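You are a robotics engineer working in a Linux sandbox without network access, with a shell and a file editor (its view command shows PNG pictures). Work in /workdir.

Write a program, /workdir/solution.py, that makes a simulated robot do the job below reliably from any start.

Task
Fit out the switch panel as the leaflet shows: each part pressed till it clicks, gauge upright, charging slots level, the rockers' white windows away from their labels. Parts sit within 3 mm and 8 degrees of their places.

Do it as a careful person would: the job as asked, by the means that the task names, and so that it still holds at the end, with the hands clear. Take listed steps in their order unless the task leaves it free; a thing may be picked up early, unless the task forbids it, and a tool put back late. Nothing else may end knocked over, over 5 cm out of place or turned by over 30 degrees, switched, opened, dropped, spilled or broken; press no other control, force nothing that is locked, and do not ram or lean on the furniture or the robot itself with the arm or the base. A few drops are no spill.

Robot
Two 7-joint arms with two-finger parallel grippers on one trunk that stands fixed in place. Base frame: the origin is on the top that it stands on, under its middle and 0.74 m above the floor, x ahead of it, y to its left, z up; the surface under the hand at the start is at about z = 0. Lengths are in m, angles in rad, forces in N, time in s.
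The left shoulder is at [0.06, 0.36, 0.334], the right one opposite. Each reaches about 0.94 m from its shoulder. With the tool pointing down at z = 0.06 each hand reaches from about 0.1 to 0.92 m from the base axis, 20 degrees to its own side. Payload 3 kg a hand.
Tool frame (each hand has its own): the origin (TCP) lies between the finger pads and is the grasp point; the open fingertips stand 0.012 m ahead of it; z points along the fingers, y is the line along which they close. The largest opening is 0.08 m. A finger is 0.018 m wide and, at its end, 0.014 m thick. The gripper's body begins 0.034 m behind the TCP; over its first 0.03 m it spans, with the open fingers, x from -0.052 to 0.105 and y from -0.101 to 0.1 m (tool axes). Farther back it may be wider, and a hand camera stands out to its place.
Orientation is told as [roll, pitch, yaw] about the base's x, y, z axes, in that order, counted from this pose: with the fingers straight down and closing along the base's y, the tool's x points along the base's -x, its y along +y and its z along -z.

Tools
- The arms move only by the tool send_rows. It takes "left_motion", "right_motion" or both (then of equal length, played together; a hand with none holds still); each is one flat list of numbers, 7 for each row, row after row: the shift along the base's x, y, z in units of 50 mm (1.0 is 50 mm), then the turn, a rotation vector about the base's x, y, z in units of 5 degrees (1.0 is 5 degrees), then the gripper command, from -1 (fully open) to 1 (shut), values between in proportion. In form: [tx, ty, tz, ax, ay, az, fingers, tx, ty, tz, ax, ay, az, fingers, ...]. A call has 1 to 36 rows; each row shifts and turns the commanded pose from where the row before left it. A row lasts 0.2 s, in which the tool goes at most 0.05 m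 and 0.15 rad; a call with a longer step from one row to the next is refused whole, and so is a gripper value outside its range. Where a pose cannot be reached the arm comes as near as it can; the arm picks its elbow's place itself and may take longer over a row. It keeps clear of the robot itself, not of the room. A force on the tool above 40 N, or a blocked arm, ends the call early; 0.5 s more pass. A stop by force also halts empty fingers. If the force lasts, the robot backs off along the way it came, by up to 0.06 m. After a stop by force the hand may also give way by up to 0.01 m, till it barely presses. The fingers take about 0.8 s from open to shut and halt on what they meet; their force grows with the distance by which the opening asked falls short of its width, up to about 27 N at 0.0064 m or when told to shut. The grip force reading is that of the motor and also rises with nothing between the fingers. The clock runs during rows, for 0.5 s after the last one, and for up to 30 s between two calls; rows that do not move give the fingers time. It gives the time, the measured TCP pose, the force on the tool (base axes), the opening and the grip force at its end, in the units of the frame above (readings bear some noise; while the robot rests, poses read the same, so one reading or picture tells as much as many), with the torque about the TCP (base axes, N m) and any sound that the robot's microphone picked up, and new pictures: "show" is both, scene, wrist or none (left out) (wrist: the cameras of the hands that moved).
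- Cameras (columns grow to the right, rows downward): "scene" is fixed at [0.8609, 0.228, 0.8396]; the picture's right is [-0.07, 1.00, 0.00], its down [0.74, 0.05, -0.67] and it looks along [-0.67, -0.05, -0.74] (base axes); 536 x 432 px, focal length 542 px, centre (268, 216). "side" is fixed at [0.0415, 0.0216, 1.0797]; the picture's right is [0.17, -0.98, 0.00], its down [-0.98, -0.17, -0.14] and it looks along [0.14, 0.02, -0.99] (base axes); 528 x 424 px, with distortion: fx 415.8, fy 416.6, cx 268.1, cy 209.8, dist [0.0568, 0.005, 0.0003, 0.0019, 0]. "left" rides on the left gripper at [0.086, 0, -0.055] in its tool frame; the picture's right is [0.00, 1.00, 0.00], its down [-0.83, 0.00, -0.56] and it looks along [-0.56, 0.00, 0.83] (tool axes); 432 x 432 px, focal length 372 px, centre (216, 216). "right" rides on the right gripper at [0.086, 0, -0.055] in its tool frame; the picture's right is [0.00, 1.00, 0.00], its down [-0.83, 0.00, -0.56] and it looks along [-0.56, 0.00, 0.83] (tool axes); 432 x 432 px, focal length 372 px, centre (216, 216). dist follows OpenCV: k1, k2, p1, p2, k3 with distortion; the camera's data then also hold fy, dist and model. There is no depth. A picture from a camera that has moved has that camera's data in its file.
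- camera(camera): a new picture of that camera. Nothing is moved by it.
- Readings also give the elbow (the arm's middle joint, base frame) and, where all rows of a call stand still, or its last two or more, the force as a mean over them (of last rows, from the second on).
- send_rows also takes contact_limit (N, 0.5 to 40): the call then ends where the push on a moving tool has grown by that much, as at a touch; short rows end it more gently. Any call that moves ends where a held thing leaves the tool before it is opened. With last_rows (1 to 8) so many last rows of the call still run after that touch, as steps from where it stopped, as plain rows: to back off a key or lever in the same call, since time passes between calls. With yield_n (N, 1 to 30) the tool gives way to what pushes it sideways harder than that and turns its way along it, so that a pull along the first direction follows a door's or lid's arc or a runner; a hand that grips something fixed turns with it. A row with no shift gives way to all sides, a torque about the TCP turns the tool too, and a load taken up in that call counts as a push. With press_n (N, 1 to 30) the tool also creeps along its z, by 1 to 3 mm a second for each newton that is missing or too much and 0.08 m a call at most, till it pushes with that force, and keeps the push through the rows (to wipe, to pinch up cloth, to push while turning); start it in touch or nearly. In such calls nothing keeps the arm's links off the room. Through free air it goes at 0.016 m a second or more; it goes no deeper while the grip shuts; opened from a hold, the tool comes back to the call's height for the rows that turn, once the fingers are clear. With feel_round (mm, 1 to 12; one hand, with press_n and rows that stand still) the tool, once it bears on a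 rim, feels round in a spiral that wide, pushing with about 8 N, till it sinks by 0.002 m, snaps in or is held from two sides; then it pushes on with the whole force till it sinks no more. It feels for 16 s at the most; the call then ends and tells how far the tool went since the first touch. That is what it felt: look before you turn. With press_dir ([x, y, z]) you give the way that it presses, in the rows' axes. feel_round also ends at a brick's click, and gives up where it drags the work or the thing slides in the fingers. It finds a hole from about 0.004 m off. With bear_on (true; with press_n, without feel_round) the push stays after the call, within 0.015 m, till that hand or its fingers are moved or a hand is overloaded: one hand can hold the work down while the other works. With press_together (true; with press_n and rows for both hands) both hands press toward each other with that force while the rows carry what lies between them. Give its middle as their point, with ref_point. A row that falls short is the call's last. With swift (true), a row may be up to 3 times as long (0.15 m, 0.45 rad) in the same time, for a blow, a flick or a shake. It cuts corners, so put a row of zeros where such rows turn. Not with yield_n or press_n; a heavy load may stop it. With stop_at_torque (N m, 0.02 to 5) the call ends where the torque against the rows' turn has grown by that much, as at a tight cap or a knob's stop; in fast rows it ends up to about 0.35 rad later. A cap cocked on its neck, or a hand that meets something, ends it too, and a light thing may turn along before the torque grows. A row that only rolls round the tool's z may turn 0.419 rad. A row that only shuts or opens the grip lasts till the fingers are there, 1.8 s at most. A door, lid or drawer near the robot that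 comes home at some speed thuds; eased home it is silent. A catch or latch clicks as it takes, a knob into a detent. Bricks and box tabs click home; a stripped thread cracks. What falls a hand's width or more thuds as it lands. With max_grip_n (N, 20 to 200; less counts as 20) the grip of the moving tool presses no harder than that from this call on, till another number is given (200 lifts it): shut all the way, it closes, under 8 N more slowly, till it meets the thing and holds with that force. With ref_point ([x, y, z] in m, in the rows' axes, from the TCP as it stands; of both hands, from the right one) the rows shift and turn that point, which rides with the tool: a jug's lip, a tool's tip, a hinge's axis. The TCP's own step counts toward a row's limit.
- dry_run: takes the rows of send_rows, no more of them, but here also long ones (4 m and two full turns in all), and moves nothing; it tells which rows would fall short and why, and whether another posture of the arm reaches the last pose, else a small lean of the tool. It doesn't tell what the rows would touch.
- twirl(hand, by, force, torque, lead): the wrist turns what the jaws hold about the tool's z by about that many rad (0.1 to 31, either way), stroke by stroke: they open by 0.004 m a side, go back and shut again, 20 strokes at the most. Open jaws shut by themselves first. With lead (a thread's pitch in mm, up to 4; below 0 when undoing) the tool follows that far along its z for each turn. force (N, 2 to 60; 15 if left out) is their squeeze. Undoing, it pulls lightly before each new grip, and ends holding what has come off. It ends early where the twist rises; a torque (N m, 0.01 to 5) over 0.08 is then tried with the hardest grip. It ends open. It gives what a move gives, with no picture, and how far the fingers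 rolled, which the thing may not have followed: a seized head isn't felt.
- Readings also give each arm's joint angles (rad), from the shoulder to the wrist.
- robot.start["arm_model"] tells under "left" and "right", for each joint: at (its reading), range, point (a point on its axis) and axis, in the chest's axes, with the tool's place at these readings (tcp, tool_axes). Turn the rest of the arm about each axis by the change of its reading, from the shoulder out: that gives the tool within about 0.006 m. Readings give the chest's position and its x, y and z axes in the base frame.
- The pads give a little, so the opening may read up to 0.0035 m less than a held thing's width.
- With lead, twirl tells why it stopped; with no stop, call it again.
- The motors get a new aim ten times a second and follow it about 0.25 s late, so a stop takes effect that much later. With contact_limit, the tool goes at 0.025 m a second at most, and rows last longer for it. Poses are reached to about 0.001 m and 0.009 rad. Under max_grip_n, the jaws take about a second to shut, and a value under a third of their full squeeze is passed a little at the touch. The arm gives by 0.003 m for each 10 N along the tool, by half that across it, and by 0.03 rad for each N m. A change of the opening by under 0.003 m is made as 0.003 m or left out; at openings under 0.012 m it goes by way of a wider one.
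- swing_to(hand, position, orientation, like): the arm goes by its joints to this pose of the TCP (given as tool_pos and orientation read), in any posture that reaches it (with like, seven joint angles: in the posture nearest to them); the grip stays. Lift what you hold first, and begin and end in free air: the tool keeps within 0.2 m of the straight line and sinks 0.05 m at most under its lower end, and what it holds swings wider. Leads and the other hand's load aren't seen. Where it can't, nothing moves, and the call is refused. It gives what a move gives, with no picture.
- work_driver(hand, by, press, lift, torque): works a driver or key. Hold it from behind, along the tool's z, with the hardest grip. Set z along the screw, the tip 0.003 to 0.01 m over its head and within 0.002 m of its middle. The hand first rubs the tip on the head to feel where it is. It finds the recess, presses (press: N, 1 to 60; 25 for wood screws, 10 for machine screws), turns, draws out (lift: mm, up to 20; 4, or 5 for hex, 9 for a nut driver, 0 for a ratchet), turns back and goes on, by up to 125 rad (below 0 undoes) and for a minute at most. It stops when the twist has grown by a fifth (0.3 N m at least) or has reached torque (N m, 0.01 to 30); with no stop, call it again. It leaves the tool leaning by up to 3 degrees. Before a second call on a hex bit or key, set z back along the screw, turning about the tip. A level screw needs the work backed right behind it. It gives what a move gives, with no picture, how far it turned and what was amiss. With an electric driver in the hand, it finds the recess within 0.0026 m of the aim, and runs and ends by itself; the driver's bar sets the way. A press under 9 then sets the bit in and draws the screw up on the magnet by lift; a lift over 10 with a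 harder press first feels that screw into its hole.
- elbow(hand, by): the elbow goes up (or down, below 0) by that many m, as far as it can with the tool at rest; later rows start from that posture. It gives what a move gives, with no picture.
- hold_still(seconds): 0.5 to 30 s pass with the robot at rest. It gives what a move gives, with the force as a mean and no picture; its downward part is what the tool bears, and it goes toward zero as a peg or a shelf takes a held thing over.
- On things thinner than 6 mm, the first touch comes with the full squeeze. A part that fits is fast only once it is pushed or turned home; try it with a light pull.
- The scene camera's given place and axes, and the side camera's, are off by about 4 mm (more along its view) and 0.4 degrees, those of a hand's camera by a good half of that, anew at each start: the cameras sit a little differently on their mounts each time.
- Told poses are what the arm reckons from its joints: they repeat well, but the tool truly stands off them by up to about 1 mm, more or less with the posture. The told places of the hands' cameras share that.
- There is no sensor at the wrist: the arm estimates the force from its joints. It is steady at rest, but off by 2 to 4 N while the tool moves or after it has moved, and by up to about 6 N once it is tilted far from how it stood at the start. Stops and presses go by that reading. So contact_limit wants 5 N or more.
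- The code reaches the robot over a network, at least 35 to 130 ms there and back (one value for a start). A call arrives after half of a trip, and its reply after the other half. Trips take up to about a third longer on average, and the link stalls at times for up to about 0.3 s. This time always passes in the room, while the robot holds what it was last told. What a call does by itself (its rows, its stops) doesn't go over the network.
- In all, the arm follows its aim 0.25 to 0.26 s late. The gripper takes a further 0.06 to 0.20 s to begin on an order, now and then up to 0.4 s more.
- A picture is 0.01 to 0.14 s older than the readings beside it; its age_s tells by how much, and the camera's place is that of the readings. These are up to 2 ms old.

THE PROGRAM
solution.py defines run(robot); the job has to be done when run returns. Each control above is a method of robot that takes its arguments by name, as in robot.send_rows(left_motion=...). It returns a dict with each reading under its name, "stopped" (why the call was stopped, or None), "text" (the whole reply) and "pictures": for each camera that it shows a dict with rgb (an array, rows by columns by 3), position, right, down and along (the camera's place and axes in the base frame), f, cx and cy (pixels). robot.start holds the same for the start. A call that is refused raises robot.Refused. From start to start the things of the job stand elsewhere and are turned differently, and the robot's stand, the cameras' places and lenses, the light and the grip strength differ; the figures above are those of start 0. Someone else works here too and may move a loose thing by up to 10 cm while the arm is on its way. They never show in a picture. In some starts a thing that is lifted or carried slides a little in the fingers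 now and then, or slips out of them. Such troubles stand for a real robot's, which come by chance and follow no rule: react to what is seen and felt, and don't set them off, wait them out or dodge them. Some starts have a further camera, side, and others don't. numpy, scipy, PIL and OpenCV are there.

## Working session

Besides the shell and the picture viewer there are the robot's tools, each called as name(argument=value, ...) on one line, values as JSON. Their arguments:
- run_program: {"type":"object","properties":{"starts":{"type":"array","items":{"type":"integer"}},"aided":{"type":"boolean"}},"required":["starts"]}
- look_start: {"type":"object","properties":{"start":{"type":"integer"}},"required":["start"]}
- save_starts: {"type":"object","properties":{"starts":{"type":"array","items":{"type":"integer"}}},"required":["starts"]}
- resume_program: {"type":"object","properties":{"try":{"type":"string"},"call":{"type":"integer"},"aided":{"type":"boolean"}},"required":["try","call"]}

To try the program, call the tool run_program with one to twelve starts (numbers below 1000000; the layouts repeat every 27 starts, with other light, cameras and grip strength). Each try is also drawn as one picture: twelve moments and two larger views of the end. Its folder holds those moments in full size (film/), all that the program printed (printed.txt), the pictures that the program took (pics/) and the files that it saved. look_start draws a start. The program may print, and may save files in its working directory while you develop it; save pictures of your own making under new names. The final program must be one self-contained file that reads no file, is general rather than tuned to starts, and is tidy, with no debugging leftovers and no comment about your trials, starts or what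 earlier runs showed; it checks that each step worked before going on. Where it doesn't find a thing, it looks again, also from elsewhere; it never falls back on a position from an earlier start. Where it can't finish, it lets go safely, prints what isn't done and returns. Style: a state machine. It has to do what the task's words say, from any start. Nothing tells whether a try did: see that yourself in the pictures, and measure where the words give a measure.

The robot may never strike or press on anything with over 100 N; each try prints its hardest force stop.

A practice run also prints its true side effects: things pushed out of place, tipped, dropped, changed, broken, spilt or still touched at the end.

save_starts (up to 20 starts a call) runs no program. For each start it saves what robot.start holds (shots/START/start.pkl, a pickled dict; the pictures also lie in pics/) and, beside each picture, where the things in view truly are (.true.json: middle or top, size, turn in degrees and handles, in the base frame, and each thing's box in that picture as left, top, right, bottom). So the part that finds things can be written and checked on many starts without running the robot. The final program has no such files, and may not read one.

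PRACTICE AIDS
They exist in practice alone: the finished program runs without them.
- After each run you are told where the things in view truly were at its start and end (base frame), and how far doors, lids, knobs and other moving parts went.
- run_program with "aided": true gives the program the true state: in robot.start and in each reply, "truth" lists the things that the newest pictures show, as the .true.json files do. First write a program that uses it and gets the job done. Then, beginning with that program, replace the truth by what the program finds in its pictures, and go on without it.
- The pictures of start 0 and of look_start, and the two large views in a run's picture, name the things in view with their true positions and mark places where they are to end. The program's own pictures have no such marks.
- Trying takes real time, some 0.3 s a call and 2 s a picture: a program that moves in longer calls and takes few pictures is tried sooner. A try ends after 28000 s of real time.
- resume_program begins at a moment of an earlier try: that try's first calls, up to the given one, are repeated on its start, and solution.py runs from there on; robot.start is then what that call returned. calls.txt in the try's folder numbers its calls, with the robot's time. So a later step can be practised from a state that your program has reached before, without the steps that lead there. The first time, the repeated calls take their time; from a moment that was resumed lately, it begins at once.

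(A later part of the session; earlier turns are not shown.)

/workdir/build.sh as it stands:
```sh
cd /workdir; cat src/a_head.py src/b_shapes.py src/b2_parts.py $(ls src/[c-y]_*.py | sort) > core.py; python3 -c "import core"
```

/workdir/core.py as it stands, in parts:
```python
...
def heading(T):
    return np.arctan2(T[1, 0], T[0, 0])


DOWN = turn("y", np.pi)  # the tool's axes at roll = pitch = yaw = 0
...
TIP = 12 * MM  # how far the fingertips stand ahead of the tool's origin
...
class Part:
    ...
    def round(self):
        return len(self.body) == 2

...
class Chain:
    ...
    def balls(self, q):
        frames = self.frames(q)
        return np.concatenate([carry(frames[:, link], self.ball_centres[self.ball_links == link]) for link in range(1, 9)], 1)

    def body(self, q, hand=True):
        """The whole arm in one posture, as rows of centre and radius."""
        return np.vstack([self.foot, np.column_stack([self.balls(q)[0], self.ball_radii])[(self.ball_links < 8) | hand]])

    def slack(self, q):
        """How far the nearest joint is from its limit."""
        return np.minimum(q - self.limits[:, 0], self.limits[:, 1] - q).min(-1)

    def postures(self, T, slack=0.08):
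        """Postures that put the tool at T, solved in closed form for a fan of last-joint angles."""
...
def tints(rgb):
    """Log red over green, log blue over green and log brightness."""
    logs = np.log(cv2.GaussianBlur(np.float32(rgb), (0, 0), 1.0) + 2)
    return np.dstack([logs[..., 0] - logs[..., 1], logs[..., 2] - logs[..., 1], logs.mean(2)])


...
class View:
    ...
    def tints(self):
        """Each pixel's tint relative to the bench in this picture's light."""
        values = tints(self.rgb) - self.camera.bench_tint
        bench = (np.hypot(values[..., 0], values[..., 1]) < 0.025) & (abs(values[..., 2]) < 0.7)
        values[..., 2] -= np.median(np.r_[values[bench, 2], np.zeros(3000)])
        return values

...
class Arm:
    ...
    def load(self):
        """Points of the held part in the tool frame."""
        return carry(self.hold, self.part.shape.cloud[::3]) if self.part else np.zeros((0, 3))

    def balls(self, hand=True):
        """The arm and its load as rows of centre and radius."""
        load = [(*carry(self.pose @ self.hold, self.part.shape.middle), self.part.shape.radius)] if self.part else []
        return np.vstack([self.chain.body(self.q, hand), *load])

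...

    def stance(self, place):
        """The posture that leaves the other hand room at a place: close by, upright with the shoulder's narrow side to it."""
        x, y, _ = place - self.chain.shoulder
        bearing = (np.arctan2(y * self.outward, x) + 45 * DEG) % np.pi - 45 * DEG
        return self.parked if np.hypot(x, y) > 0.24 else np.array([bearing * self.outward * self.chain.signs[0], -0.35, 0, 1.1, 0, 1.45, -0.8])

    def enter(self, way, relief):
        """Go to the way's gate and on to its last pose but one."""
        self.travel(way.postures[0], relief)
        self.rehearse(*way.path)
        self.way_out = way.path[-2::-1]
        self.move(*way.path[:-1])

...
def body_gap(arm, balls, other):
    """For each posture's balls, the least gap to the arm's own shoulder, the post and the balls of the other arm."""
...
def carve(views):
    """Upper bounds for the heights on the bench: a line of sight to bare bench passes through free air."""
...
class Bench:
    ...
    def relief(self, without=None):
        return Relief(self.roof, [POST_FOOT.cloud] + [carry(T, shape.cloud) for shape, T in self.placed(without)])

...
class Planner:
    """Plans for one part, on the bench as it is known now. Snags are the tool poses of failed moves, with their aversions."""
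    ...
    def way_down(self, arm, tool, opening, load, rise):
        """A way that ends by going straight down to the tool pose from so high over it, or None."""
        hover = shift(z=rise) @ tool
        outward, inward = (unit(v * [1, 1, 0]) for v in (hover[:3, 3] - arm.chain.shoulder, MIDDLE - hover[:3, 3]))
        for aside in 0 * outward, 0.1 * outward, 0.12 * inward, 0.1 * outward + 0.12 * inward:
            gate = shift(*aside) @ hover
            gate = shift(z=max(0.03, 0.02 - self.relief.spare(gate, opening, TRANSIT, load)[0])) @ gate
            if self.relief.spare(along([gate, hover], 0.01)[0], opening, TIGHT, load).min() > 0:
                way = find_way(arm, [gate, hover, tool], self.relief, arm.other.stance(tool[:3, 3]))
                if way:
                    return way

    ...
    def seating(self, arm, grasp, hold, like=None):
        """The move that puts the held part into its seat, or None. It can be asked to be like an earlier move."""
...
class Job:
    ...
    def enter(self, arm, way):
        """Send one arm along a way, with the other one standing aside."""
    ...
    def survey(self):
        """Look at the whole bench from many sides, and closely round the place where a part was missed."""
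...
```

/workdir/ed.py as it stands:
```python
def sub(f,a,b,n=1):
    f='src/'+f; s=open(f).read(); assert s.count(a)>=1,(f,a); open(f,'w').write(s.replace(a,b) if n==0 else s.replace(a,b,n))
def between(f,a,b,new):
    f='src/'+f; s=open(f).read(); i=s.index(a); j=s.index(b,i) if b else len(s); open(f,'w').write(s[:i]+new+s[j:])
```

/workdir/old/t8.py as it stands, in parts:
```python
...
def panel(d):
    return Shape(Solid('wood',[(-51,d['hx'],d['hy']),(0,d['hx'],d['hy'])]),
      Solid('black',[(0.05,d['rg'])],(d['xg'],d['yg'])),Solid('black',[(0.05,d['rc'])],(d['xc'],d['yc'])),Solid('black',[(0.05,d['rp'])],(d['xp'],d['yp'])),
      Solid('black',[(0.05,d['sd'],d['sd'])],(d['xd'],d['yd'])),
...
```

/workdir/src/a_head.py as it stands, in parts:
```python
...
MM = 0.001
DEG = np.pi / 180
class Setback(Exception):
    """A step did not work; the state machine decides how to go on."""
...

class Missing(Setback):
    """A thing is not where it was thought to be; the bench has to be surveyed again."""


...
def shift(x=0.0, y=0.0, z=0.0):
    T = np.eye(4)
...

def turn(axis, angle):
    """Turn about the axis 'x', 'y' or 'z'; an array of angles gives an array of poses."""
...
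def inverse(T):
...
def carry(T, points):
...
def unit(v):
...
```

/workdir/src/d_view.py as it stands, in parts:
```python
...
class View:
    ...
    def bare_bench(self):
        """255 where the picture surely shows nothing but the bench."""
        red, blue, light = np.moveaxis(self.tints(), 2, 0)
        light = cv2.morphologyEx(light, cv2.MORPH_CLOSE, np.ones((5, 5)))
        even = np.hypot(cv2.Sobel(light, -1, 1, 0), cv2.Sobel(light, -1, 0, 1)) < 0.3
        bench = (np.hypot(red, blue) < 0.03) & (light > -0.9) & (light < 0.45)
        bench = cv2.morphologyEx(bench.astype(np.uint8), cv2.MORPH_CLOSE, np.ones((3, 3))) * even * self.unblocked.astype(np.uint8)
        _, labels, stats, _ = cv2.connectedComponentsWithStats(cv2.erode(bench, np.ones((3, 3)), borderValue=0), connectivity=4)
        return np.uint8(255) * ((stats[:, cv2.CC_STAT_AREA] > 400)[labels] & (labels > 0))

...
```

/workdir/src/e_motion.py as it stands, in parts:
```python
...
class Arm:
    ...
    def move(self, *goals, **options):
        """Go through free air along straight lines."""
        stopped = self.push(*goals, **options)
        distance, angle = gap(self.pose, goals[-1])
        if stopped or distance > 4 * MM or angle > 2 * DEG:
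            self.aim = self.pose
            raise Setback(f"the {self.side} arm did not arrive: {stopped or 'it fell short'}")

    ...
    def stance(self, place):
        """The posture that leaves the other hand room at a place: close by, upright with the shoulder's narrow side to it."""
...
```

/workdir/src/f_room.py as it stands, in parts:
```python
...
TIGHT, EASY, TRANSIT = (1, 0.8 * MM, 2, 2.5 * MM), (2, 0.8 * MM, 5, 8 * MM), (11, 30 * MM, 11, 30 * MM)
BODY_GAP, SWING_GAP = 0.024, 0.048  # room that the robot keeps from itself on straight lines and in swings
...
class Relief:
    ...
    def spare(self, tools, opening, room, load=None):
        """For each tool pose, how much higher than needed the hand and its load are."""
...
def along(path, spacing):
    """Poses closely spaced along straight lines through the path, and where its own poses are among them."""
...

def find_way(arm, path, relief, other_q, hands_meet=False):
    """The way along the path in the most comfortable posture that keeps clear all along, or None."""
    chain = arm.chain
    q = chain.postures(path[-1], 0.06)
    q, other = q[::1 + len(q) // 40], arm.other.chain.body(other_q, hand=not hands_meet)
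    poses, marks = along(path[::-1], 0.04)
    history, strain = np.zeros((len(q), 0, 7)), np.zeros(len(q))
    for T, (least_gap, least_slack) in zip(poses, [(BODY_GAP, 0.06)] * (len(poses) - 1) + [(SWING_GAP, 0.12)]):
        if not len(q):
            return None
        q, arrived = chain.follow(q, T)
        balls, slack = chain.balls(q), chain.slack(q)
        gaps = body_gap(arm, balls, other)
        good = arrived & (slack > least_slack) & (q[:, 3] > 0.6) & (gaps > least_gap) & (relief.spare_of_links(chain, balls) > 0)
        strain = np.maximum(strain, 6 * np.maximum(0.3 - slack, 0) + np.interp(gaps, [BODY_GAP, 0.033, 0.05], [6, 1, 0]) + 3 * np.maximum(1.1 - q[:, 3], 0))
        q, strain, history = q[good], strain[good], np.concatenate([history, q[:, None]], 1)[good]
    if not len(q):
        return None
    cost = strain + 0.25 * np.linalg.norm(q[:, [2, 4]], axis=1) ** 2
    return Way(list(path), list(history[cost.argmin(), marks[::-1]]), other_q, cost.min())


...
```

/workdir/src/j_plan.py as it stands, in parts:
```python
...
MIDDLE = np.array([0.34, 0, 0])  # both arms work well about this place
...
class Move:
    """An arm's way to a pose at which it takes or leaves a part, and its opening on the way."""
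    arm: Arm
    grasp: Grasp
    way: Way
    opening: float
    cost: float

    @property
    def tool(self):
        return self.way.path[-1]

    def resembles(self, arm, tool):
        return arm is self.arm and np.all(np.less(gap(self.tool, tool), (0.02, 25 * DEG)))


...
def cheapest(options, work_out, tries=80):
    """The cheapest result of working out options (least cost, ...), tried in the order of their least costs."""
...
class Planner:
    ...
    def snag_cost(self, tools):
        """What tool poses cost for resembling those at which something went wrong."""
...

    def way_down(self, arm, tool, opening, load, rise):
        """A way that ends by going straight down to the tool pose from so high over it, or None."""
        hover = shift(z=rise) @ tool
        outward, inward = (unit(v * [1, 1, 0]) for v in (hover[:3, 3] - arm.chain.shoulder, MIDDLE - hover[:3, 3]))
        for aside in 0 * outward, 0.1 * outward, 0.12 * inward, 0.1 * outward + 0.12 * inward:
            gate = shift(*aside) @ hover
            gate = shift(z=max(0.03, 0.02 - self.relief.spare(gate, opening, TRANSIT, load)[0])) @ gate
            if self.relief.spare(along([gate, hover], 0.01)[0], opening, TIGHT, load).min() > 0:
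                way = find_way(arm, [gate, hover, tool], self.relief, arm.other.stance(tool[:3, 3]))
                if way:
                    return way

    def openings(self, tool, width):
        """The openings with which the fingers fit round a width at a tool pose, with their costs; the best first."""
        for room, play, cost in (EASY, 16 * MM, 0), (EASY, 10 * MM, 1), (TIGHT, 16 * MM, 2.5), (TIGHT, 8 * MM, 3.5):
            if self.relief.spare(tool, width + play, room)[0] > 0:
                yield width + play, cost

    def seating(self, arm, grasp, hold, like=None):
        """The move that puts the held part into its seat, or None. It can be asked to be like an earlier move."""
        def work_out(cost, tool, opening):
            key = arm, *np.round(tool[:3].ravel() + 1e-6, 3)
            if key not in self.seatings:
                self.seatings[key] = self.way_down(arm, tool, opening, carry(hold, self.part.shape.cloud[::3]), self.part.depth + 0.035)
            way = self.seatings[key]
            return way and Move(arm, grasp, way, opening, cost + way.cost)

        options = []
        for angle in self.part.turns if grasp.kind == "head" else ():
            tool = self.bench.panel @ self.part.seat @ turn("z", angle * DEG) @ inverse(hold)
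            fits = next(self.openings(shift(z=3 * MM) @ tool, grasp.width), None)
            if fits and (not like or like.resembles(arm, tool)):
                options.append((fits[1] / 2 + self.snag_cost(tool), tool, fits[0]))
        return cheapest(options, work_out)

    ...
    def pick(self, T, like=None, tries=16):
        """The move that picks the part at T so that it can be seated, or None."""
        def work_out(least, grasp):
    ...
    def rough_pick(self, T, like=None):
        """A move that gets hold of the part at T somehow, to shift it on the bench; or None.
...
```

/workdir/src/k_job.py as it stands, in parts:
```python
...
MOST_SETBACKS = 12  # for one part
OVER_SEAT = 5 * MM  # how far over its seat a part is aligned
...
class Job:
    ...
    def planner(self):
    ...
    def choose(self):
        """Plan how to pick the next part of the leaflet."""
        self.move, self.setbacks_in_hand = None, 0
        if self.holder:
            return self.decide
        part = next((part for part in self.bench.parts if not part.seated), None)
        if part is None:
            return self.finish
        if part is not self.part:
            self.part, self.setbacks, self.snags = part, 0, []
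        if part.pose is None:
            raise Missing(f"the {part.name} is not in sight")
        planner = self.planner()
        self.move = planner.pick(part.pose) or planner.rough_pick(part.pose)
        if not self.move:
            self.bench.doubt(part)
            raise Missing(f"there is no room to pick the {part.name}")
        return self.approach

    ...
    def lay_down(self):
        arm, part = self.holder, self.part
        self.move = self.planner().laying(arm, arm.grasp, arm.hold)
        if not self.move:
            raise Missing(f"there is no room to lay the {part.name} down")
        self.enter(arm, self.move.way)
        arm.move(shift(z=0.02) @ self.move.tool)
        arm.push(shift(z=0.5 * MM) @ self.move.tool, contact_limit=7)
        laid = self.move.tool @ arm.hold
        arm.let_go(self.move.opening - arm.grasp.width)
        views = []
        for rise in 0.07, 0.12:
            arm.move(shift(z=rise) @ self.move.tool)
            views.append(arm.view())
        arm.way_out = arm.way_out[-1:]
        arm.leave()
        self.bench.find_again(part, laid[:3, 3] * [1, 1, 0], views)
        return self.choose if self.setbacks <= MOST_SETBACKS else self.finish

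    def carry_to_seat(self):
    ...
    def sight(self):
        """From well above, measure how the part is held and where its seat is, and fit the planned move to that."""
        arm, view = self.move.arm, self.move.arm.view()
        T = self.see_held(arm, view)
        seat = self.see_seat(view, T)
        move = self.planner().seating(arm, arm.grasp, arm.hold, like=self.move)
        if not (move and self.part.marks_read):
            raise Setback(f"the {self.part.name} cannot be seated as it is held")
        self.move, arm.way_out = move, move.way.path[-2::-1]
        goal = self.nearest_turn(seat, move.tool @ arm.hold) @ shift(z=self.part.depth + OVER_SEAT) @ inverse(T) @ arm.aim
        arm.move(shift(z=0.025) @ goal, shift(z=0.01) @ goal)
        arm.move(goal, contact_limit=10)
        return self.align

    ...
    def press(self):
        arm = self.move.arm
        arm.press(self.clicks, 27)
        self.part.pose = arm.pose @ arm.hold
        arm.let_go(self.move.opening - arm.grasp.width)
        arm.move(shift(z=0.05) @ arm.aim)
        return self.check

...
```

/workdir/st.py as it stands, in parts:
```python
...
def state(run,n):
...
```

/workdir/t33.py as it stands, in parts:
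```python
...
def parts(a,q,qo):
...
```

View /workdir/v/a.png

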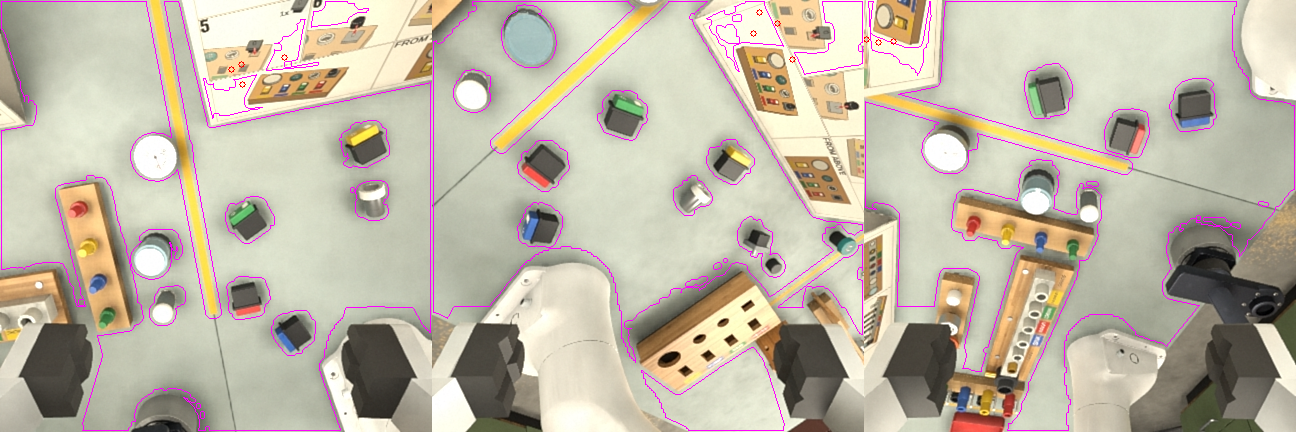

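```bash
cd /workdir; cat t48.py t23.py | cut -c1-260; ls runs
```

```text
"""study on all recorded surveys against the truth"""
from st import *
import os,core
def cases():
    for s in list(range(27,52))+[53]:
        yield s,(lambda s=s:(*survey(s),None))
    for run in sorted(glob.glob('runs/016*')):
        T=[l.split() for l in open(run+'/trace.txt') if ' t=' in l and l[0].isdigit()]
        for a,b in zip(T,T[1:]):
            if a[2]=='survey' and int(a[0])>10 and int(a[0])<400 or a[2]=='survey' and '28' in run and int(a[0])>10:
                def f(run=run,a=a,b=b):
                    job=state(run[5:],f'{int(b[0]):04d}_{b[2]}'); return (*views_in(run[5:],int(a[0]),int(b[0]),job),job)
                yield run[-2:]+'/'+a[0],f
for i,(s,f) in enumerate(cases()):
    if i%2!=int(sys.argv[1]): continue
    V,truth,job=f(); b=Bench(); t0=time.time()
    if job:
        b.panel=job.bench.panel
        for p,o in zip(b.parts,job.bench.parts): p.seated,p.seat=o.seated,o.seat
    b.study(V,[]); out=[]
    for p in b.parts:
        if p.seated or NAMES[p.name] not in truth: continue
        if p.pose is None: out.append(p.name+' MISSING'); continue
        e=np.linalg.norm(carry(p.pose,p.shape.middle)-truth[NAMES[p.name]]['centre'])
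        if e>0.005: out.append(f'{p.name} {e*1e3:.0f}')
    if not job: pickle.dump((b.panel,b.roof,[(p.pose,p.seat) for p in b.parts]),open(f'v/bench{s}.pkl','wb'))
    print(s,f'{time.time()-t0:.0f}s',out,flush=True)
from tr import *
import sys,time
class R:
    start=pickle.load(open('shots/0/start.pkl','rb'))
def world(s):
    f=f'v/bench{s}.pkl'
    import os
    b=Bench()
    if os.path.exists(f) and 'fresh' not in sys.argv:
        b.panel,b.roof,ps=pickle.load(open(f,'rb'))
        for p,(a,c) in zip(b.parts,ps): p.pose,p.seat=a,c
    else:
        V,truth=survey(s); b.study(V,[]); pickle.dump((b.panel,b.roof,[(p.pose,p.seat) for p in b.parts]),open(f,'wb'))
    L=Link(R); A=[Arm(L,s) for s in ('left','right')]; A[0].other,A[1].other=A[1],A[0]
    return b,A
if __name__=='__main__':
  for s in [int(a) for a in sys.argv[1:] if a.isdigit()]:
    b,A=world(s); out=[]
    for p in b.parts:
        if p.pose is None: out.append(p.name[:3]+' MISSING'); continue
        t=time.time(); pl=Planner(b,A,p,[]); m=pl.pick(p.pose) or pl.pick(p.pose,True); extra=''
        if m and m.relay:
            extra=" RELAY"
        out.append(f'{p.name[:3]} '+(f'{m.arm.side[0]}{"H" if m.grasp.by_head else "B"} {m.cost:.1f}' if m else 'NONE')+extra+f' {time.time()-t:.0f}s'); p.seated=True
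    print(s,' | '.join(out),flush=True)
012_start27
012_start28
013_start29
013_start30
013_start31
013_start32
013_start33
013_start34
013_start35
013_start36
013_start37
013_start38
013_start39
013_start40
014_start41
014_start42
014_start43
014_start44
014_start45
014_start46
014_start47
014_start48
014_start49
014_start50
014_start51
014_start53
015_start28
015_start42
016_start28
016_start31
016_start33
016_start38
016_start42
016_start47
017_start42
018_start42
019_start31
019_start32
019_start33
019_start34
019_start35
019_start36
019_start37
019_start38
020_start37
021_start37
022_start29
022_start30
022_start37
022_start41
022_start45
022_start53
```

```bash
cd /workdir; export OPENBLAS_NUM_THREADS=1; cat tr.py | cut -c1-250; cat > t63.py <<'E'
"""roof maps of all surveys"""
from st import *
import core
def pic(r): return cv2.applyColorMap((np.minimum(r[90:330,60:640],0.27)/0.27*255).astype(np.uint8),cv2.COLORMAP_TURBO)[::-1,::-1]
if __name__=='__main__':
    out={}
    for s in list(range(27,52))+[53]:
        V,t=survey(s); out[s]=carve(V)
        lights=np.concatenate([v.tints()[...,2][v.bare_bench>0][::50] for v in V]); sat=np.mean([np.mean((v.rgb.max(2)>=250)[v.bare_bench>0]) for v in V])
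        print(s,np.percentile(lights,[0.1,1,99,99.9]).round(2),f'sat {sat:.4f}',V[0].camera.bench_tint,np.exp(V[0].camera.bench_tint[2]).round(),flush=True)
    pickle.dump(out,open(f'v/roofs_{sys.argv[1]}.pkl','wb'))
E
python t63.py old
```

```text
"""dev: truth helpers"""
from sv import *
NAMES={'gauge':'battery gauge','charging outlet':'charging outlet','power outlet':'power outlet','dimmer':'dimmer unit','knob':'dimmer knob',**{c+' rocker':c+' rocker switch' for c in ROCKER_COLOURS}}
def true_pose(part,t): return shift(*t['centre'])@turn('z',(t['yaw']+(180 if t['tilt'] else 0))*DEG)@turn('y',t['tilt']*DEG)@shift(*-part.shape.middle)
def true_panel(t): return shift(*t['centre'][:2],PANEL_TOP)@turn('z',t['yaw']*DEG)
def survey(s):
    V,truth=load_survey(glob.glob(f'runs/*_start{s}/survey.pkl')[0][:-11])
    for side in ('left','right'):
        vs=[v for v in V if v.side==side]; vs[0].camera.learn_bench(vs)
    return V,truth
27 [-0.64 -0.41  0.22  0.27] sat 0.0000 [-0.034 -0.043  4.763] 117.0
28 [-0.66 -0.43  0.23  0.26] sat 0.0000 [-0.079 -0.013  4.849] 128.0
29 [-0.66 -0.41  0.22  0.26] sat 0.0000 [ 0.008 -0.13   4.919] 137.0
30 [-0.57 -0.38  0.2   0.25] sat 0.0000 [-0.01  -0.072  4.957] 142.0
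31 [-0.62 -0.43  0.21  0.25] sat 0.0000 [-0.036 -0.039  5.   ] 148.0
32 [-0.63 -0.42  0.22  0.25] sat 0.0000 [-0.039 -0.059  4.913] 136.0
33 [-0.63 -0.41  0.19  0.22] sat 0.0000 [-0.034 -0.064  4.995] 148.0
34 [-0.52 -0.39  0.17  0.21] sat 0.0000 [-0.013 -0.125  5.138] 170.0
35 [-0.62 -0.43  0.19  0.24] sat 0.0000 [-0.058 -0.048  4.971] 144.0
36 [-0.6  -0.4   0.17  0.23] sat 0.0000 [-0.081 -0.003  4.979] 145.0
37 [-0.58 -0.42  0.18  0.22] sat 0.0000 [-0.017 -0.068  5.007] 149.0
38 [-0.59 -0.42  0.2   0.25] sat 0.0000 [-0.005 -0.118  4.947] 141.0
39 [-0.64 -0.41  0.22  0.28] sat 0.0000 [ 0.014 -0.103  4.861] 129.0
40 [-0.56 -0.39  0.2   0.24] sat 0.0000 [ 0.025 -0.095  5.021] 152.0
41 [-0.68 -0.42  0.23  0.27] sat 0.0000 [-0.022 -0.037  4.791] 120.0
42 [-0.62 -0.43  0.18  0.21] sat 0.0000 [ 0.046 -0.122  4.897] 134.0
43 [-0.6  -0.47  0.21  0.25] sat 0.0000 [-0.019 -0.1    4.977] 145.0
44 [-0.63 -0.44  0.18  0.23] sat 0.0000 [-0.016 -0.073  5.048] 156.0
45 [-0.67 -0.4   0.2   0.25] sat 0.0000 [-0.004 -0.046  4.978] 145.0
46 [-0.65 -0.43  0.19  0.24] sat 0.0000 [-0.079 -0.032  5.044] 155.0
47 [-0.56 -0.38  0.19  0.22] sat 0.0000 [ 0.021 -0.151  4.964] 143.0
48 [-0.65 -0.42  0.22  0.26] sat 0.0000 [ 0.027 -0.111  4.913] 136.0
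49 [-0.56 -0.41  0.19  0.3 ] sat 0.0000 [ 0.018 -0.139  4.94 ] 140.0
50 [-0.58 -0.41  0.25  0.3 ] sat 0.0000 [-0.061 -0.056  5.033] 153.0
51 [-0.58 -0.37  0.2   0.34] sat 0.0027 [-0.011 -0.127  5.156] 173.0
53 [-0.64 -0.39  0.22  0.28] sat 0.0188 [-0.033 -0.077  4.966] 143.0
```

```bash
cd /workdir; export OPENBLAS_NUM_THREADS=1; python - <<'E'
from ed import *
sub('d_view.py',"(light > -0.9) & (light < 0.45)\n","(light > -0.9) & (light < 0.36) & (self.smooth.max(2) < 248)\n")
E
sh build.sh; python t63.py sat >/dev/null; cat > t64.py <<'E'
from t63 import *
A,B=(pickle.load(open(f'v/roofs_{n}.pkl','rb')) for n in sys.argv[1:3])
rows=[]
for s in A:
    d=(B[s]-A[s])[90:330,60:640]; print(s,int((d>0.02).sum()),end='; ')
S=[int(a) for a in sys.argv[3:]]
if S:
    T=[np.hstack([pic(R[s]) for R in (A,B)]) for s in S]; cv2.imwrite('v/a.png',np.vstack(T))
E
python t64.py old sat 53 51 49 34
```

```text
27 0; 28 0; 29 0; 30 0; 31 0; 32 0; 33 0; 34 0; 35 0; 36 0; 37 0; 38 0; 39 0; 40 0; 41 0; 42 0; 43 0; 44 0; 45 0; 46 0; 47 0; 48 0; 49 5; 50 0; 51 4299; 53 6483; 
```

View /workdir/v/a.png

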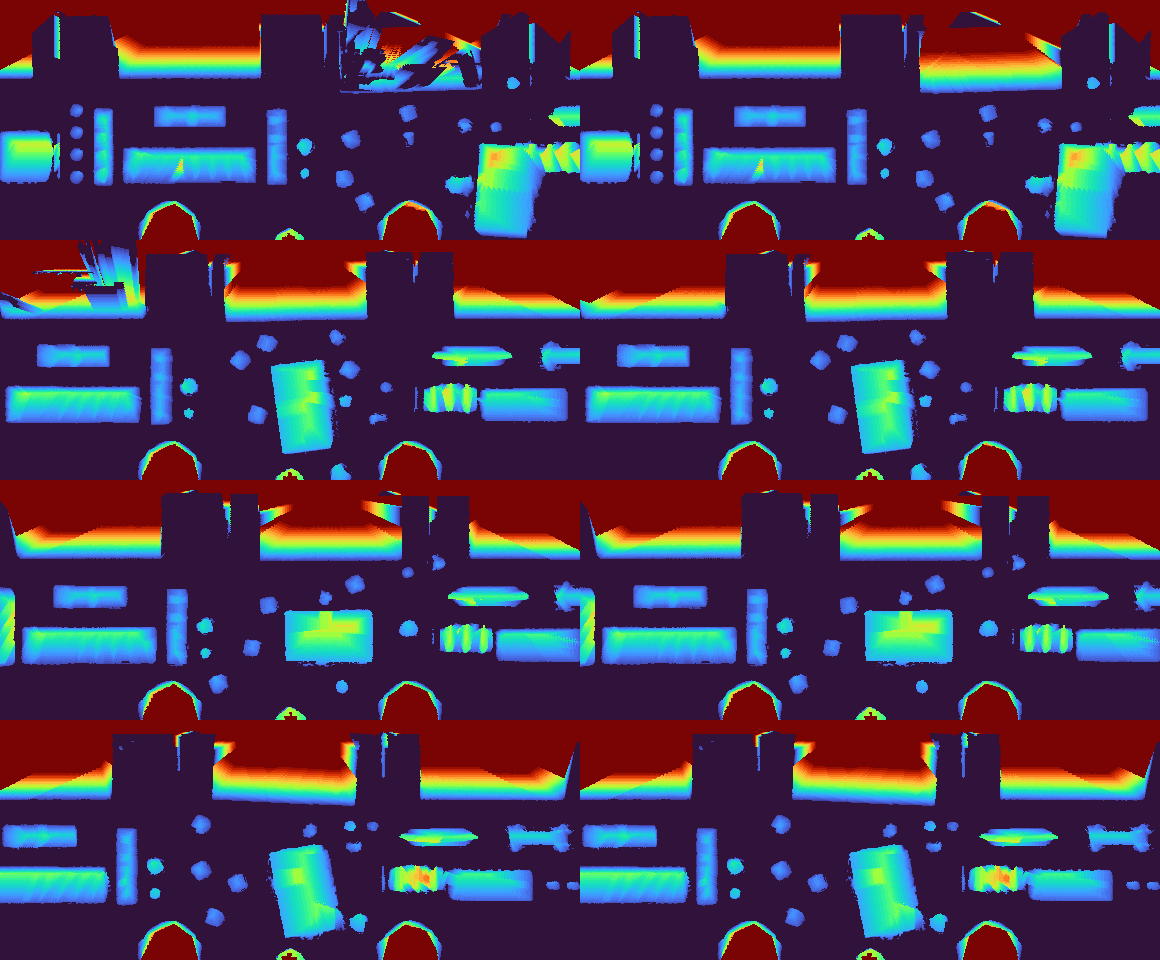

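```bash
cd /workdir; export OPENBLAS_NUM_THREADS=1; python - <<'E'
from ed import *
sub('a_head.py','''class Missing(Setback):''','''class Bump(Setback):
    """A hand met something where there should have been free air."""
    aversion = 12.0


class Missing(Setback):''')
sub('e_motion.py','''            raise Setback(f"the {self.side} arm did not arrive: {stopped or 'it fell short'}")''',
'''            raise Bump(f"the {self.side} arm was {stopped}") if stopped else Setback(f"the {self.side} arm fell short")''')
sub('j_plan.py','''    def resembles(self, arm, tool):''','''    @property
    def rise(self):
        return self.way.path[-2][2, 3] - self.tool[2, 3]

    def resembles(self, arm, tool):''')
between('j_plan.py','    def way_down(','    def openings(','''    def way_down(self, arm, tool, opening, load, rise):
        """A way that ends by going straight down to the tool pose from so high over it, or None."""
        hover, other_q = shift(z=rise) @ tool, arm.other.stance(tool[:3, 3])
        if not find_way(arm, [hover, tool], self.relief, other_q, from_gate=False):
            return None
        outward, inward = (unit(v * [1, 1, 0]) for v in (hover[:3, 3] - arm.chain.shoulder, MIDDLE - hover[:3, 3]))
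        for out, towards_middle in (0, 0), (0.1, 0), (0, 0.12), (0.1, 0.12), (0.06, 0), (0.15, 0), (0.06, 0.06), (0.06, 0.2), (0.12, -0.1):
            gate = shift(*(out * outward + towards_middle * inward)) @ hover
            gate = shift(z=max(0.03, 0.02 - self.relief.spare(gate, opening, TRANSIT, load)[0])) @ gate
            if self.relief.spare(along([gate, hover], 0.01)[0], opening, TIGHT, load).min() > 0:
                way = find_way(arm, [gate, hover, tool], self.relief, other_q)
                if way:
                    return way

''')
between('j_plan.py','        def work_out(cost, tool, opening):','        return cheapest(options, work_out)','''        def work_out(cost, tool, opening, rise):
            key = arm, rise, *np.round(tool[:3].ravel() + 1e-6, 3)
            if key not in self.seatings:
                self.seatings[key] = self.way_down(arm, tool, opening, carry(hold, self.part.shape.cloud[::3]), self.part.depth + rise)
            way = self.seatings[key]
            return way and Move(arm, grasp, way, opening, cost + way.cost)

        options = []
        for angle in self.part.turns if grasp.kind == "head" else ():
            tool = self.bench.panel @ self.part.seat @ turn("z", angle * DEG) @ inverse(hold)
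            fits = next(self.openings(shift(z=3 * MM) @ tool, grasp.width), None)
            if fits and (not like or like.resembles(arm, tool)):
                options += [(fits[1] / 2 + self.snag_cost(tool) + extra, tool, fits[0], rise) for rise, extra in ((0.035, 0), (0.015, 3))]
''')
sub('f_room.py','def find_way(arm, path, relief, other_q, hands_meet=False):','def find_way(arm, path, relief, other_q, hands_meet=False, from_gate=True):')
sub('f_room.py','''    for T, (least_gap, least_slack) in zip(poses, [(BODY_GAP, 0.06)] * (len(poses) - 1) + [(SWING_GAP, 0.12)]):
        if not len(q):
            return None
''','''    for index, T in enumerate(poses):
        if not len(q):
            return None
        least_gap, least_slack = (SWING_GAP, 0.12) if from_gate and index == len(poses) - 1 else (BODY_GAP, 0.04)
''')
sub('f_room.py','q = chain.postures(path[-1], 0.06)','q = chain.postures(path[-1], 0.04)')
sub('k_job.py','        arm.move(shift(z=0.025) @ goal, shift(z=0.01) @ goal)\n','        arm.move(shift(z=move.rise - self.part.depth - OVER_SEAT) @ goal, shift(z=0.01) @ goal)\n')
sub('k_job.py','        arm.move(shift(z=0.05) @ arm.aim)\n','        arm.move(shift(z=min(0.05, self.move.rise)) @ arm.aim)\n')
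sub('k_job.py','''        self.move = planner.pick(part.pose) or planner.rough_pick(part.pose)
''','''        self.move = planner.pick(part.pose)
        if not self.move or planner.snag_cost(self.move.tool) > 20:
            self.move = planner.rough_pick(part.pose) or self.move
''')
sub('k_job.py','''        return self.choose if self.setbacks <= MOST_SETBACKS else self.finish
''','''        self.setbacks += 1
        return self.choose if self.setbacks <= MOST_SETBACKS else self.finish
''')
E
sh build.sh; python t60.py | cut -c1-900 | head -5
```

```text
red rocker [ 0.279 -0.323  0.051] -89.2360928531563 [ 0.252 -0.407  0.051]
red rocker left [(-89, -9, True, 17, None), (-89, -18, True, 23, None), (-89, -27, True, 27, None), (1, 0, True, 13, None), (1, -9, True, 13, None), (1, 9, True, 10, None), (1, -18, True, 15, None), (1, 18, True, 0, None), (1, -27, True, 16, None), (91, 9, True, 11, None), (91, 18, True, 13, None), (91, 27, True, 15, None), (-179, 0, True, 13, None), (-179, -9, True, 10, None), (-179, 9, True, 13, None), (-179, -18, True, 0, None), (-179, 18, True, 15, None), (-179, 27, True, 16, None)]
red rocker right [(-89, -9, True, 39, None), (-89, -18, True, 47, None), (-89, -27, True, 50, None), (1, 0, True, 42, None), (1, -9, True, 18, None), (1, 9, True, 24, None), (1, -18, True, 0, None), (1, 18, True, 0, None), (1, -27, True, 0, None), (91, 9, True, 29, None), (91, 18, True, 35, None), (91, 27, True, 42, None), (-179, 0, True, 48, None), (-179, -9, True, 36, None), (-179, 9, True, 24, None), (-179, -18, True, 0, None), (-179, 18, True, 0, None), (-179, 27, True, 0, None)]
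green rocker left [(-89, 0, True, 21, None), (-89, -9, True, 24, None), (-89, 9, True, 16, None), (-89, -18, True, 28, None), (-89, 18, True, 10, None), (-89, -27, True, 35, None), (-89, 27, True, 0, None), (1, 0, True, 20, None), (1, -9, True, 22, None), (1, 9, True, 23, None), (1, -18, True, 22, None), (1, 18, True, 21, 1.4), (1, -27, True, 24, None), (1, 27, True, 19, 0.3), (91, 0, True, 14, None), (91, -9, True, 12, None), (91, 9, True, 15, None), (91, -18, True, 10, None), (91, 18, True, 19, None), (91, -27, True, 0, None), (91, 27, True, 24, None), (-179, 0, True, 20, None), (-179, -9, True, 21, 0.8), (-179, 9, True, 22, None), (-179, -18, True, 23, 0.1), (-179, 18, True, 22, None), (-179, -27, True, 19, 1.3), (-179, 27, True, 24, None)]
green rocker right [(-89, 0, True, 47, None), (-89, -9, True, 39, None), (-89, 9, True, 37, None), (-89, -18, True, 43, None), (-89, 18, True, 46, None), (-89, -27, True, 31, None), (-89, 27, True, 37, None), (1, 0, True, 28, None), (1, -9, True, 8, None), (1, 9, True, 24, None), (1, -18, True, 0, None), (1, 18, True, 0, None), (1, -27, True, 0, None), (1, 27, True, 16, 2.7), (91, 0, True, 32, None), (91, -9, True, 21, None), (91, 9, True, 33, None), (91, -18, True, 30, None), (91, 18, True, 37, None), (91, -27, True, 29, None), (91, 27, True, 29, None), (-179, 0, True, 44, None), (-179, -9, True, 40, None), (-179, 9, True, 16, None), (-179, -18, True, 0, None), (-179, 18, True, 0, None), (-179, -27, True, 8, None), (-179, 27, True, 0, None)]
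```

```bash
cd /workdir; export OPENBLAS_NUM_THREADS=1; cat > t61.py <<'E'
from st import *
import core
job=state('022_start30','0384_choose'); b=job.bench; p=job.part
P=Planner(b,job.arms,p,[]); arm=job.arms[1]; ch=arm.chain
for g in p.grasps:
    tool=b.panel@p.seat@g.tool; key=round(heading(tool@DOWN)/DEG),round(np.arcsin(tool[2,0])/DEG)
    if g.kind!='head' or key not in [(-179,0),(-179,-9),(-179,9),(1,0),(1,9)]: continue
    hover=shift(z=p.depth+0.015)@tool; load=carry(inverse(g.tool),p.shape.cloud[::3]); oq=arm.other.stance(tool[:3,3]); op=g.width+0.008
    w=find_way(arm,[hover,tool],P.relief,oq,from_gate=False); print(key,tool[:3,3],w and (w.cost,w.postures[0],w.postures[1]))
    if not w: continue
    for dx in 0.03,0.06,0.1,0.15:
        row=[]
        for dy in -0.1,-0.05,0,0.05,0.1,0.2:
            gate=shift(dx,dy)@hover; h=max(0.03,0.02-P.relief.spare(gate,op,TRANSIT,load)[0]); gate=shift(z=h)@gate
            sp=P.relief.spare(along([gate,hover],0.01)[0],op,TIGHT,load).min()
            w1=find_way(arm,[gate,hover,tool],P.relief,oq,from_gate=False); w2=find_way(arm,[gate,hover,tool],P.relief,oq)
            row.append(f'h{h*1e3:.0f} sp{sp*1e3:.0f} {int(bool(w1))}{int(bool(w2))}')
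        print('  ',dx,' | '.join(row))
E
python t61.py
```

```text
(1, 0) [ 0.252 -0.407  0.069] None
(1, 9) [ 0.252 -0.407  0.07 ] (np.float64(5.533781976049479), array([-1.125,  0.178,  1.032,  2.73 ,  2.788, -0.505, -2.917]), array([-0.834,  0.311,  0.803,  2.745,  2.527, -0.406, -2.6  ]))
   0.03 h30 sp14 00 | h64 sp14 00 | h64 sp14 00 | h46 sp14 00 | h46 sp14 00 | h46 sp14 00
   0.06 h36 sp14 00 | h64 sp14 00 | h64 sp14 00 | h46 sp14 00 | h46 sp14 00 | h46 sp14 00
   0.1 h38 sp0 00 | h64 sp7 00 | h64 sp7 00 | h46 sp14 00 | h46 sp14 00 | h46 sp14 00
   0.15 h30 sp-7 00 | h35 sp-7 00 | h35 sp-7 00 | h35 sp-4 00 | h35 sp12 00 | h34 sp10 00
(-179, 0) [ 0.252 -0.407  0.069] None
(-179, -9) [ 0.252 -0.407  0.07 ] (np.float64(3.583567821538295), array([-1.128,  0.179,  1.036,  2.73 ,  2.786, -0.505,  0.227]), array([-0.837,  0.311,  0.807,  2.746,  2.525, -0.407,  0.545]))
   0.03 h30 sp14 00 | h64 sp14 00 | h64 sp14 00 | h46 sp14 00 | h46 sp14 00 | h46 sp14 00
   0.06 h36 sp14 00 | h64 sp14 00 | h64 sp14 00 | h46 sp14 00 | h46 sp14 00 | h46 sp14 00
   0.1 h38 sp0 00 | h64 sp7 00 | h64 sp7 00 | h46 sp14 00 | h46 sp14 00 | h46 sp14 00
   0.15 h64 sp-0 00 | h89 sp4 00 | h89 sp5 00 | h89 sp9 00 | h89 sp14 00 | h89 sp14 00
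(-179, 9) [ 0.252 -0.407  0.07 ] None
```

```bash
cd /workdir; export OPENBLAS_NUM_THREADS=1; cat > t61.py <<'E'
from st import *
import core
job=state('022_start30','0384_choose'); b=job.bench; p=job.part
arm=job.arms[0]; ch=arm.chain; oc=arm.other.chain
seat=b.panel@p.seat
olinks=np.r_[np.zeros(len(oc.foot),int),oc.ball_links]
for roll,pitch in [(0,0),(0,6),(0,9),(0,12),(0,15),(0,18),(90,9),(90,18),(90,27),(90,-9),(90,-18),(90,-27),(180,9),(180,18),(180,-9)]:
    pt=pitch*DEG; tool=seat@turn('z',roll*DEG)@shift(z=0.006+TIP*np.cos(pt)+9*MM*abs(np.sin(pt)))@turn('y',pt)@DOWN; row=[]
    for dz in 0,0.042:
        q=ch.postures(shift(z=dz)@tool,0.04); q=q[q[:,3]>0.3]
        if not len(q): row.append('-'); continue
        o=oc.body(arm.other.stance(tool[:3,3])); B=ch.balls(q)
        D=np.linalg.norm(B[:,:,None]-o[:,:3],axis=3)-ch.ball_radii[:,None]-o[:,3]
        k=D.min((1,2)).argmax(); i,j=np.unravel_index(D[k].argmin(),D[k].shape)
        row.append(f'{D[k].min()*1e3:.0f} link{ch.ball_links[i]} {B[k,i].round(2)} vs {olinks[j]} {o[j,:3].round(2)} q4 {q[k,3]:.2f}')
    print(roll,pitch,tool[:3,2].round(2),' | '.join(row))
arm=job.arms[1]; ch=arm.chain
for roll,pitch in [(0,0),(180,0),(90,0),(270,0),(0,9),(0,-9),(180,9),(180,-9),(0,18),(0,-18),(180,18),(180,-18),(0,27),(0,-27),(180,27),(180,-27),(0,40),(0,-40)]:
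    pt=pitch*DEG; tool=seat@turn('z',roll*DEG)@shift(z=0.006+TIP*np.cos(pt)+9*MM*abs(np.sin(pt)))@turn('y',pt)@DOWN; row=[]
    for dz in 0,0.042,0.08:
        q=ch.postures(shift(z=dz)@tool,0.0)
        if not len(q): row.append('-'); continue
        g=body_gap(arm,ch.balls(q),arm.other.chain.body(arm.other.parked)); k=np.argmax(np.minimum(g/0.024,ch.slack(q)/0.06))
        row.append(f'{g[k]*1e3:.0f}/{ch.slack(q[k]):.2f} {q[k].round(1)}')
    print(roll,pitch,tool[:3,2].round(2),' | '.join(row))
E
python t61.py
```

```text
0 0 [ 0. -0. -1.] 2 link5 [ 0.18 -0.32  0.28] vs 2 [ 0.08 -0.29  0.33] q4 0.80 | -11 link5 [ 0.18 -0.32  0.32] vs 2 [ 0.08 -0.29  0.33] q4 0.83
0 6 [-0.    0.1  -0.99] - | -
0 9 [-0.    0.16 -0.99] - | -
0 12 [-0.    0.21 -0.98] - | -
0 15 [-0.    0.26 -0.97] - | -
0 18 [-0.    0.31 -0.95] - | -
90 9 [-0.16 -0.   -0.99] 13 link5 [ 0.19 -0.27  0.3 ] vs 2 [ 0.08 -0.29  0.33] q4 0.67 | 9 link5 [ 0.19 -0.27  0.34] vs 2 [ 0.08 -0.29  0.33] q4 0.72
90 18 [-0.31 -0.   -0.95] - | -
90 27 [-0.45 -0.01 -0.89] - | -
90 -9 [ 0.16  0.   -0.99] -17 link5 [ 0.14 -0.26  0.29] vs 2 [ 0.08 -0.29  0.33] q4 0.90 | -35 link5 [ 0.15 -0.31  0.31] vs 2 [ 0.08 -0.29  0.33] q4 0.93
90 -18 [ 0.31  0.   -0.95] -20 link5 [ 0.12 -0.25  0.27] vs 2 [ 0.08 -0.29  0.33] q4 0.95 | -49 link5 [ 0.13 -0.31  0.29] vs 2 [ 0.08 -0.29  0.33] q4 0.97
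90 -27 [ 0.45  0.01 -0.89] -35 link5 [ 0.11 -0.3   0.23] vs 0 [ 0.06 -0.36  0.22] q4 0.97 | -49 link5 [ 0.11 -0.31  0.27] vs 2 [ 0.08 -0.29  0.33] q4 1.03
180 9 [ 0.   -0.16 -0.99] 15 link5 [ 0.19 -0.28  0.26] vs 2 [ 0.08 -0.29  0.33] q4 1.10 | -3 link5 [ 0.19 -0.28  0.3 ] vs 2 [ 0.08 -0.29  0.33] q4 1.13
180 18 [ 0.   -0.31 -0.95] 13 link8 [ 0.18 -0.39  0.14] vs 1 [ 0.06 -0.36  0.14] q4 1.27 | 14 link8 [ 0.18 -0.39  0.18] vs 1 [ 0.06 -0.37  0.19] q4 1.30
180 -9 [-0.    0.16 -0.99] - | -
0 0 [ 0. -0. -1.] 20/0.15 [ 0.5  0.2 -1.   2.9 -2.4 -0.2 -2.8] | 15/0.05 [-1.9  0.1  1.8  2.8  2.8 -0.4 -1.4] | 27/0.07 [-2.4  0.3  2.3  2.8  2.8 -0.5 -1.3]
180 0 [-0.  0. -1.] 20/0.08 [-1.3  0.2  1.3  3.   2.1 -0.3 -3.6] | 15/0.05 [-1.9  0.1  1.8  2.8  2.8 -0.4  1.8] | 27/0.07 [-2.4  0.3  2.3  2.8  2.7 -0.5  1.8]
90 0 [ 0.  0. -1.] 22/0.07 [-0.6  0.2  0.5  2.8  2.8 -0.2 -2.9] | 15/0.08 [-1.9  0.1  1.8  2.8  2.8 -0.4 -2.9] | 29/0.07 [-2.4  0.2  2.3  2.8  2.8 -0.5 -2.9]
270 0 [-0. -0. -1.] 60/0.20 [ 0.3  0.2 -0.8  2.8 -2.6 -0.2 -1. ] | 15/0.08 [-1.9  0.1  1.8  2.8  2.8 -0.4  0.2] | 33/0.07 [-2.4  0.2  2.3  2.8  2.8 -0.5  0.2]
0 9 [-0.    0.16 -0.99] 25/0.16 [ 0.1  0.2 -0.7  2.9 -2.2 -0.3 -3.2] | 29/0.10 [-2.3 -0.2  1.7  2.8 -2.5 -0.5 -2.8] | 26/0.03 [-2.2  0.3  2.   2.8  2.8 -0.5 -1.6]
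0 -9 [ 0.   -0.16 -0.99] 16/0.14 [ 1.1  0.3 -1.4  2.9 -2.4 -0.2 -2.6] | 21/0.15 [-2.6  0.   2.7  2.9  2.6 -0.4 -1. ] | 23/0.07 [-2.7  0.2  2.8  2.9  2.7 -0.5 -1.1]
180 9 [ 0.   -0.16 -0.99] 16/0.08 [ 0.2  0.1  0.   2.9  2.3 -0.2 -3.6] | 21/0.08 [-1.  -0.   1.1  2.8  2.8 -0.3  2. ] | 19/0.05 [-1.2 -0.4  1.   2.8 -2.8 -0.5  1. ]
180 -9 [-0.    0.16 -0.99] 25/0.16 [ 0.1  0.2 -0.7  2.9 -2.2 -0.3 -0. ] | 29/0.11 [-2.3 -0.2  1.7  2.8 -2.5 -0.5  0.3] | 26/0.03 [-2.2  0.3  2.   2.8  2.8 -0.5  1.6]
0 18 [-0.    0.31 -0.95] 30/0.09 [-0.2  0.3 -0.6  2.8 -2.2 -0.5 -3.3] | 34/0.09 [-1.1  0.1  0.5  2.8 -2.8 -0.5 -2.6] | -
0 -18 [ 0.   -0.31 -0.95] 13/0.14 [ 1.4  0.5 -1.5  2.9 -2.4 -0.2 -2.4] | 18/0.10 [-0.7  0.1  1.1  2.9  2.3 -0.4 -0.3] | 20/0.06 [-0.8 -0.2  1.   2.8  2.8 -0.5 -1.1]
180 18 [ 0.   -0.31 -0.95] 13/0.08 [ 1.   0.3 -0.6  2.9  2.4 -0.2 -3.6] | 18/0.10 [-0.6  0.1  1.   2.9  2.3 -0.4 -3.5] | 11/0.04 [-1.2 -0.5  1.2  2.8 -2.8 -0.5  1.2]
180 -18 [-0.    0.31 -0.95] 30/0.09 [-0.2  0.3 -0.6  2.8 -2.2 -0.5 -0.2] | 34/0.09 [-1.2  0.1  0.5  2.8 -2.8 -0.5  0.5] | -
0 27 [-0.01  0.45 -0.89] 35/0.10 [-1.   0.4  0.2  2.7 -2.6 -0.5 -2.9] | 38/0.02 [-1.4  0.3  0.7  2.7 -2.8 -0.6 -2.6] | -
0 -27 [ 0.01 -0.45 -0.89] 12/0.16 [ 1.5  0.7 -1.4  2.9 -2.3 -0.3 -2.3] | 15/0.10 [-1.4 -0.8  1.5  2.9 -2.3 -0.5 -2.4] | 14/0.03 [-1.1 -0.2  1.6  2.9  2.6 -0.5 -0.7]
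180 27 [ 0.01 -0.45 -0.89] 12/0.08 [ 1.2  0.4 -0.6  2.8  2.6 -0.3 -3.6] | 15/0.08 [-1.8 -0.2  2.4  2.9  2.5 -0.4 -3.6] | 12/0.03 [-1.3 -0.6  1.4  2.8 -2.8 -0.5  1.4]
180 -27 [-0.01  0.45 -0.89] 35/0.10 [-1.   0.4  0.2  2.7 -2.6 -0.5  0.2] | 38/0.02 [-1.4  0.3  0.7  2.7 -2.8 -0.6  0.5] | -
0 40 [-0.01  0.64 -0.77] 44/0.07 [ 1.1  0.6 -1.5  3.   1.3  1.3 -0.1] | 36/0.06 [ 1.3  1.1 -1.7  3.   1.3  1.8 -0.1] | 50/0.08 [-1.9 -1.6  1.4  3.   1.3  2.3 -0.2]
0 -40 [ 0.01 -0.64 -0.77] 12/0.05 [ 1.7  1.1 -1.3  2.8 -2.1 -0.5 -2.2] | 12/0.04 [-1.3 -1.   1.7  2.8 -2.4 -0.5 -2. ] | 18/0.02 [-1.4 -0.5  2.   2.8  2.8 -0.6 -0.7]
```

```bash
cd /workdir; export OPENBLAS_NUM_THREADS=1; python - <<'E'
from ed import *
between('e_motion.py','    def stance(self, place):','    def enter(','''    def stances(self, place):
        """Postures that leave the other hand room at a place. If that is close by, they are upright, with the shoulder's narrow side to it."""
        x, y, _ = place - self.chain.shoulder
        if np.hypot(x, y) > 0.24:
            return [self.parked]
        bearings = (np.arctan2(y * self.outward, x) - np.array([0, 25, 50]) * DEG + 60 * DEG) % np.pi - 60 * DEG
        return [np.array([bearing * self.outward * self.chain.signs[0], -0.35, 0, 1.1, 0, 1.45, -0.8]) for bearing in bearings]

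''')
sub('j_plan.py','''        hover, other_q = shift(z=rise) @ tool, arm.other.stance(tool[:3, 3])
        if not find_way(arm, [hover, tool], self.relief, other_q, from_gate=False):
            return None
''','''        hover = shift(z=rise) @ tool
        descents = [find_way(arm, [hover, tool], self.relief, stance, from_gate=False) for stance in arm.other.stances(tool[:3, 3])]
        if not any(descents):
            return None
        other_q = min(filter(None, descents), key=lambda descent: descent.cost).other_q
''')
E
sh build.sh; cat > t60.py <<'E'
from st import *
import core
job=state('022_start30','0384_choose'); b=job.bench; part=job.part
for p in b.parts[5:7]:
    P=Planner(b,job.arms,p,[])
    for arm in job.arms:
        ok=[]
        for i,g in enumerate(p.grasps):
            if g.kind=='head':
                tool=b.panel@p.seat@g.tool
                s=P.seating(arm,g,inverse(g.tool))
                if s: ok.append((round(heading(tool@DOWN)/DEG),round(np.arcsin(tool[2,0])/DEG),round(float(s.cost),1),round(s.way.other_q[0]/DEG)))
        print(p.name,arm.side,ok)
E
python t60.py
```

```text
red rocker left [(1, 9, 7.0, 11), (-179, -9, 3.8, 11)]
red rocker right []
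green rocker left [(1, 18, 1.4, 3), (1, 27, 0.3, 3), (-179, 0, 0.7, 28), (-179, -9, 0.2, 28), (-179, 9, 5.3, 28), (-179, -18, 0.1, 28), (-179, -27, 1.3, 3)]
green rocker right [(1, 27, 2.7, -69)]
```

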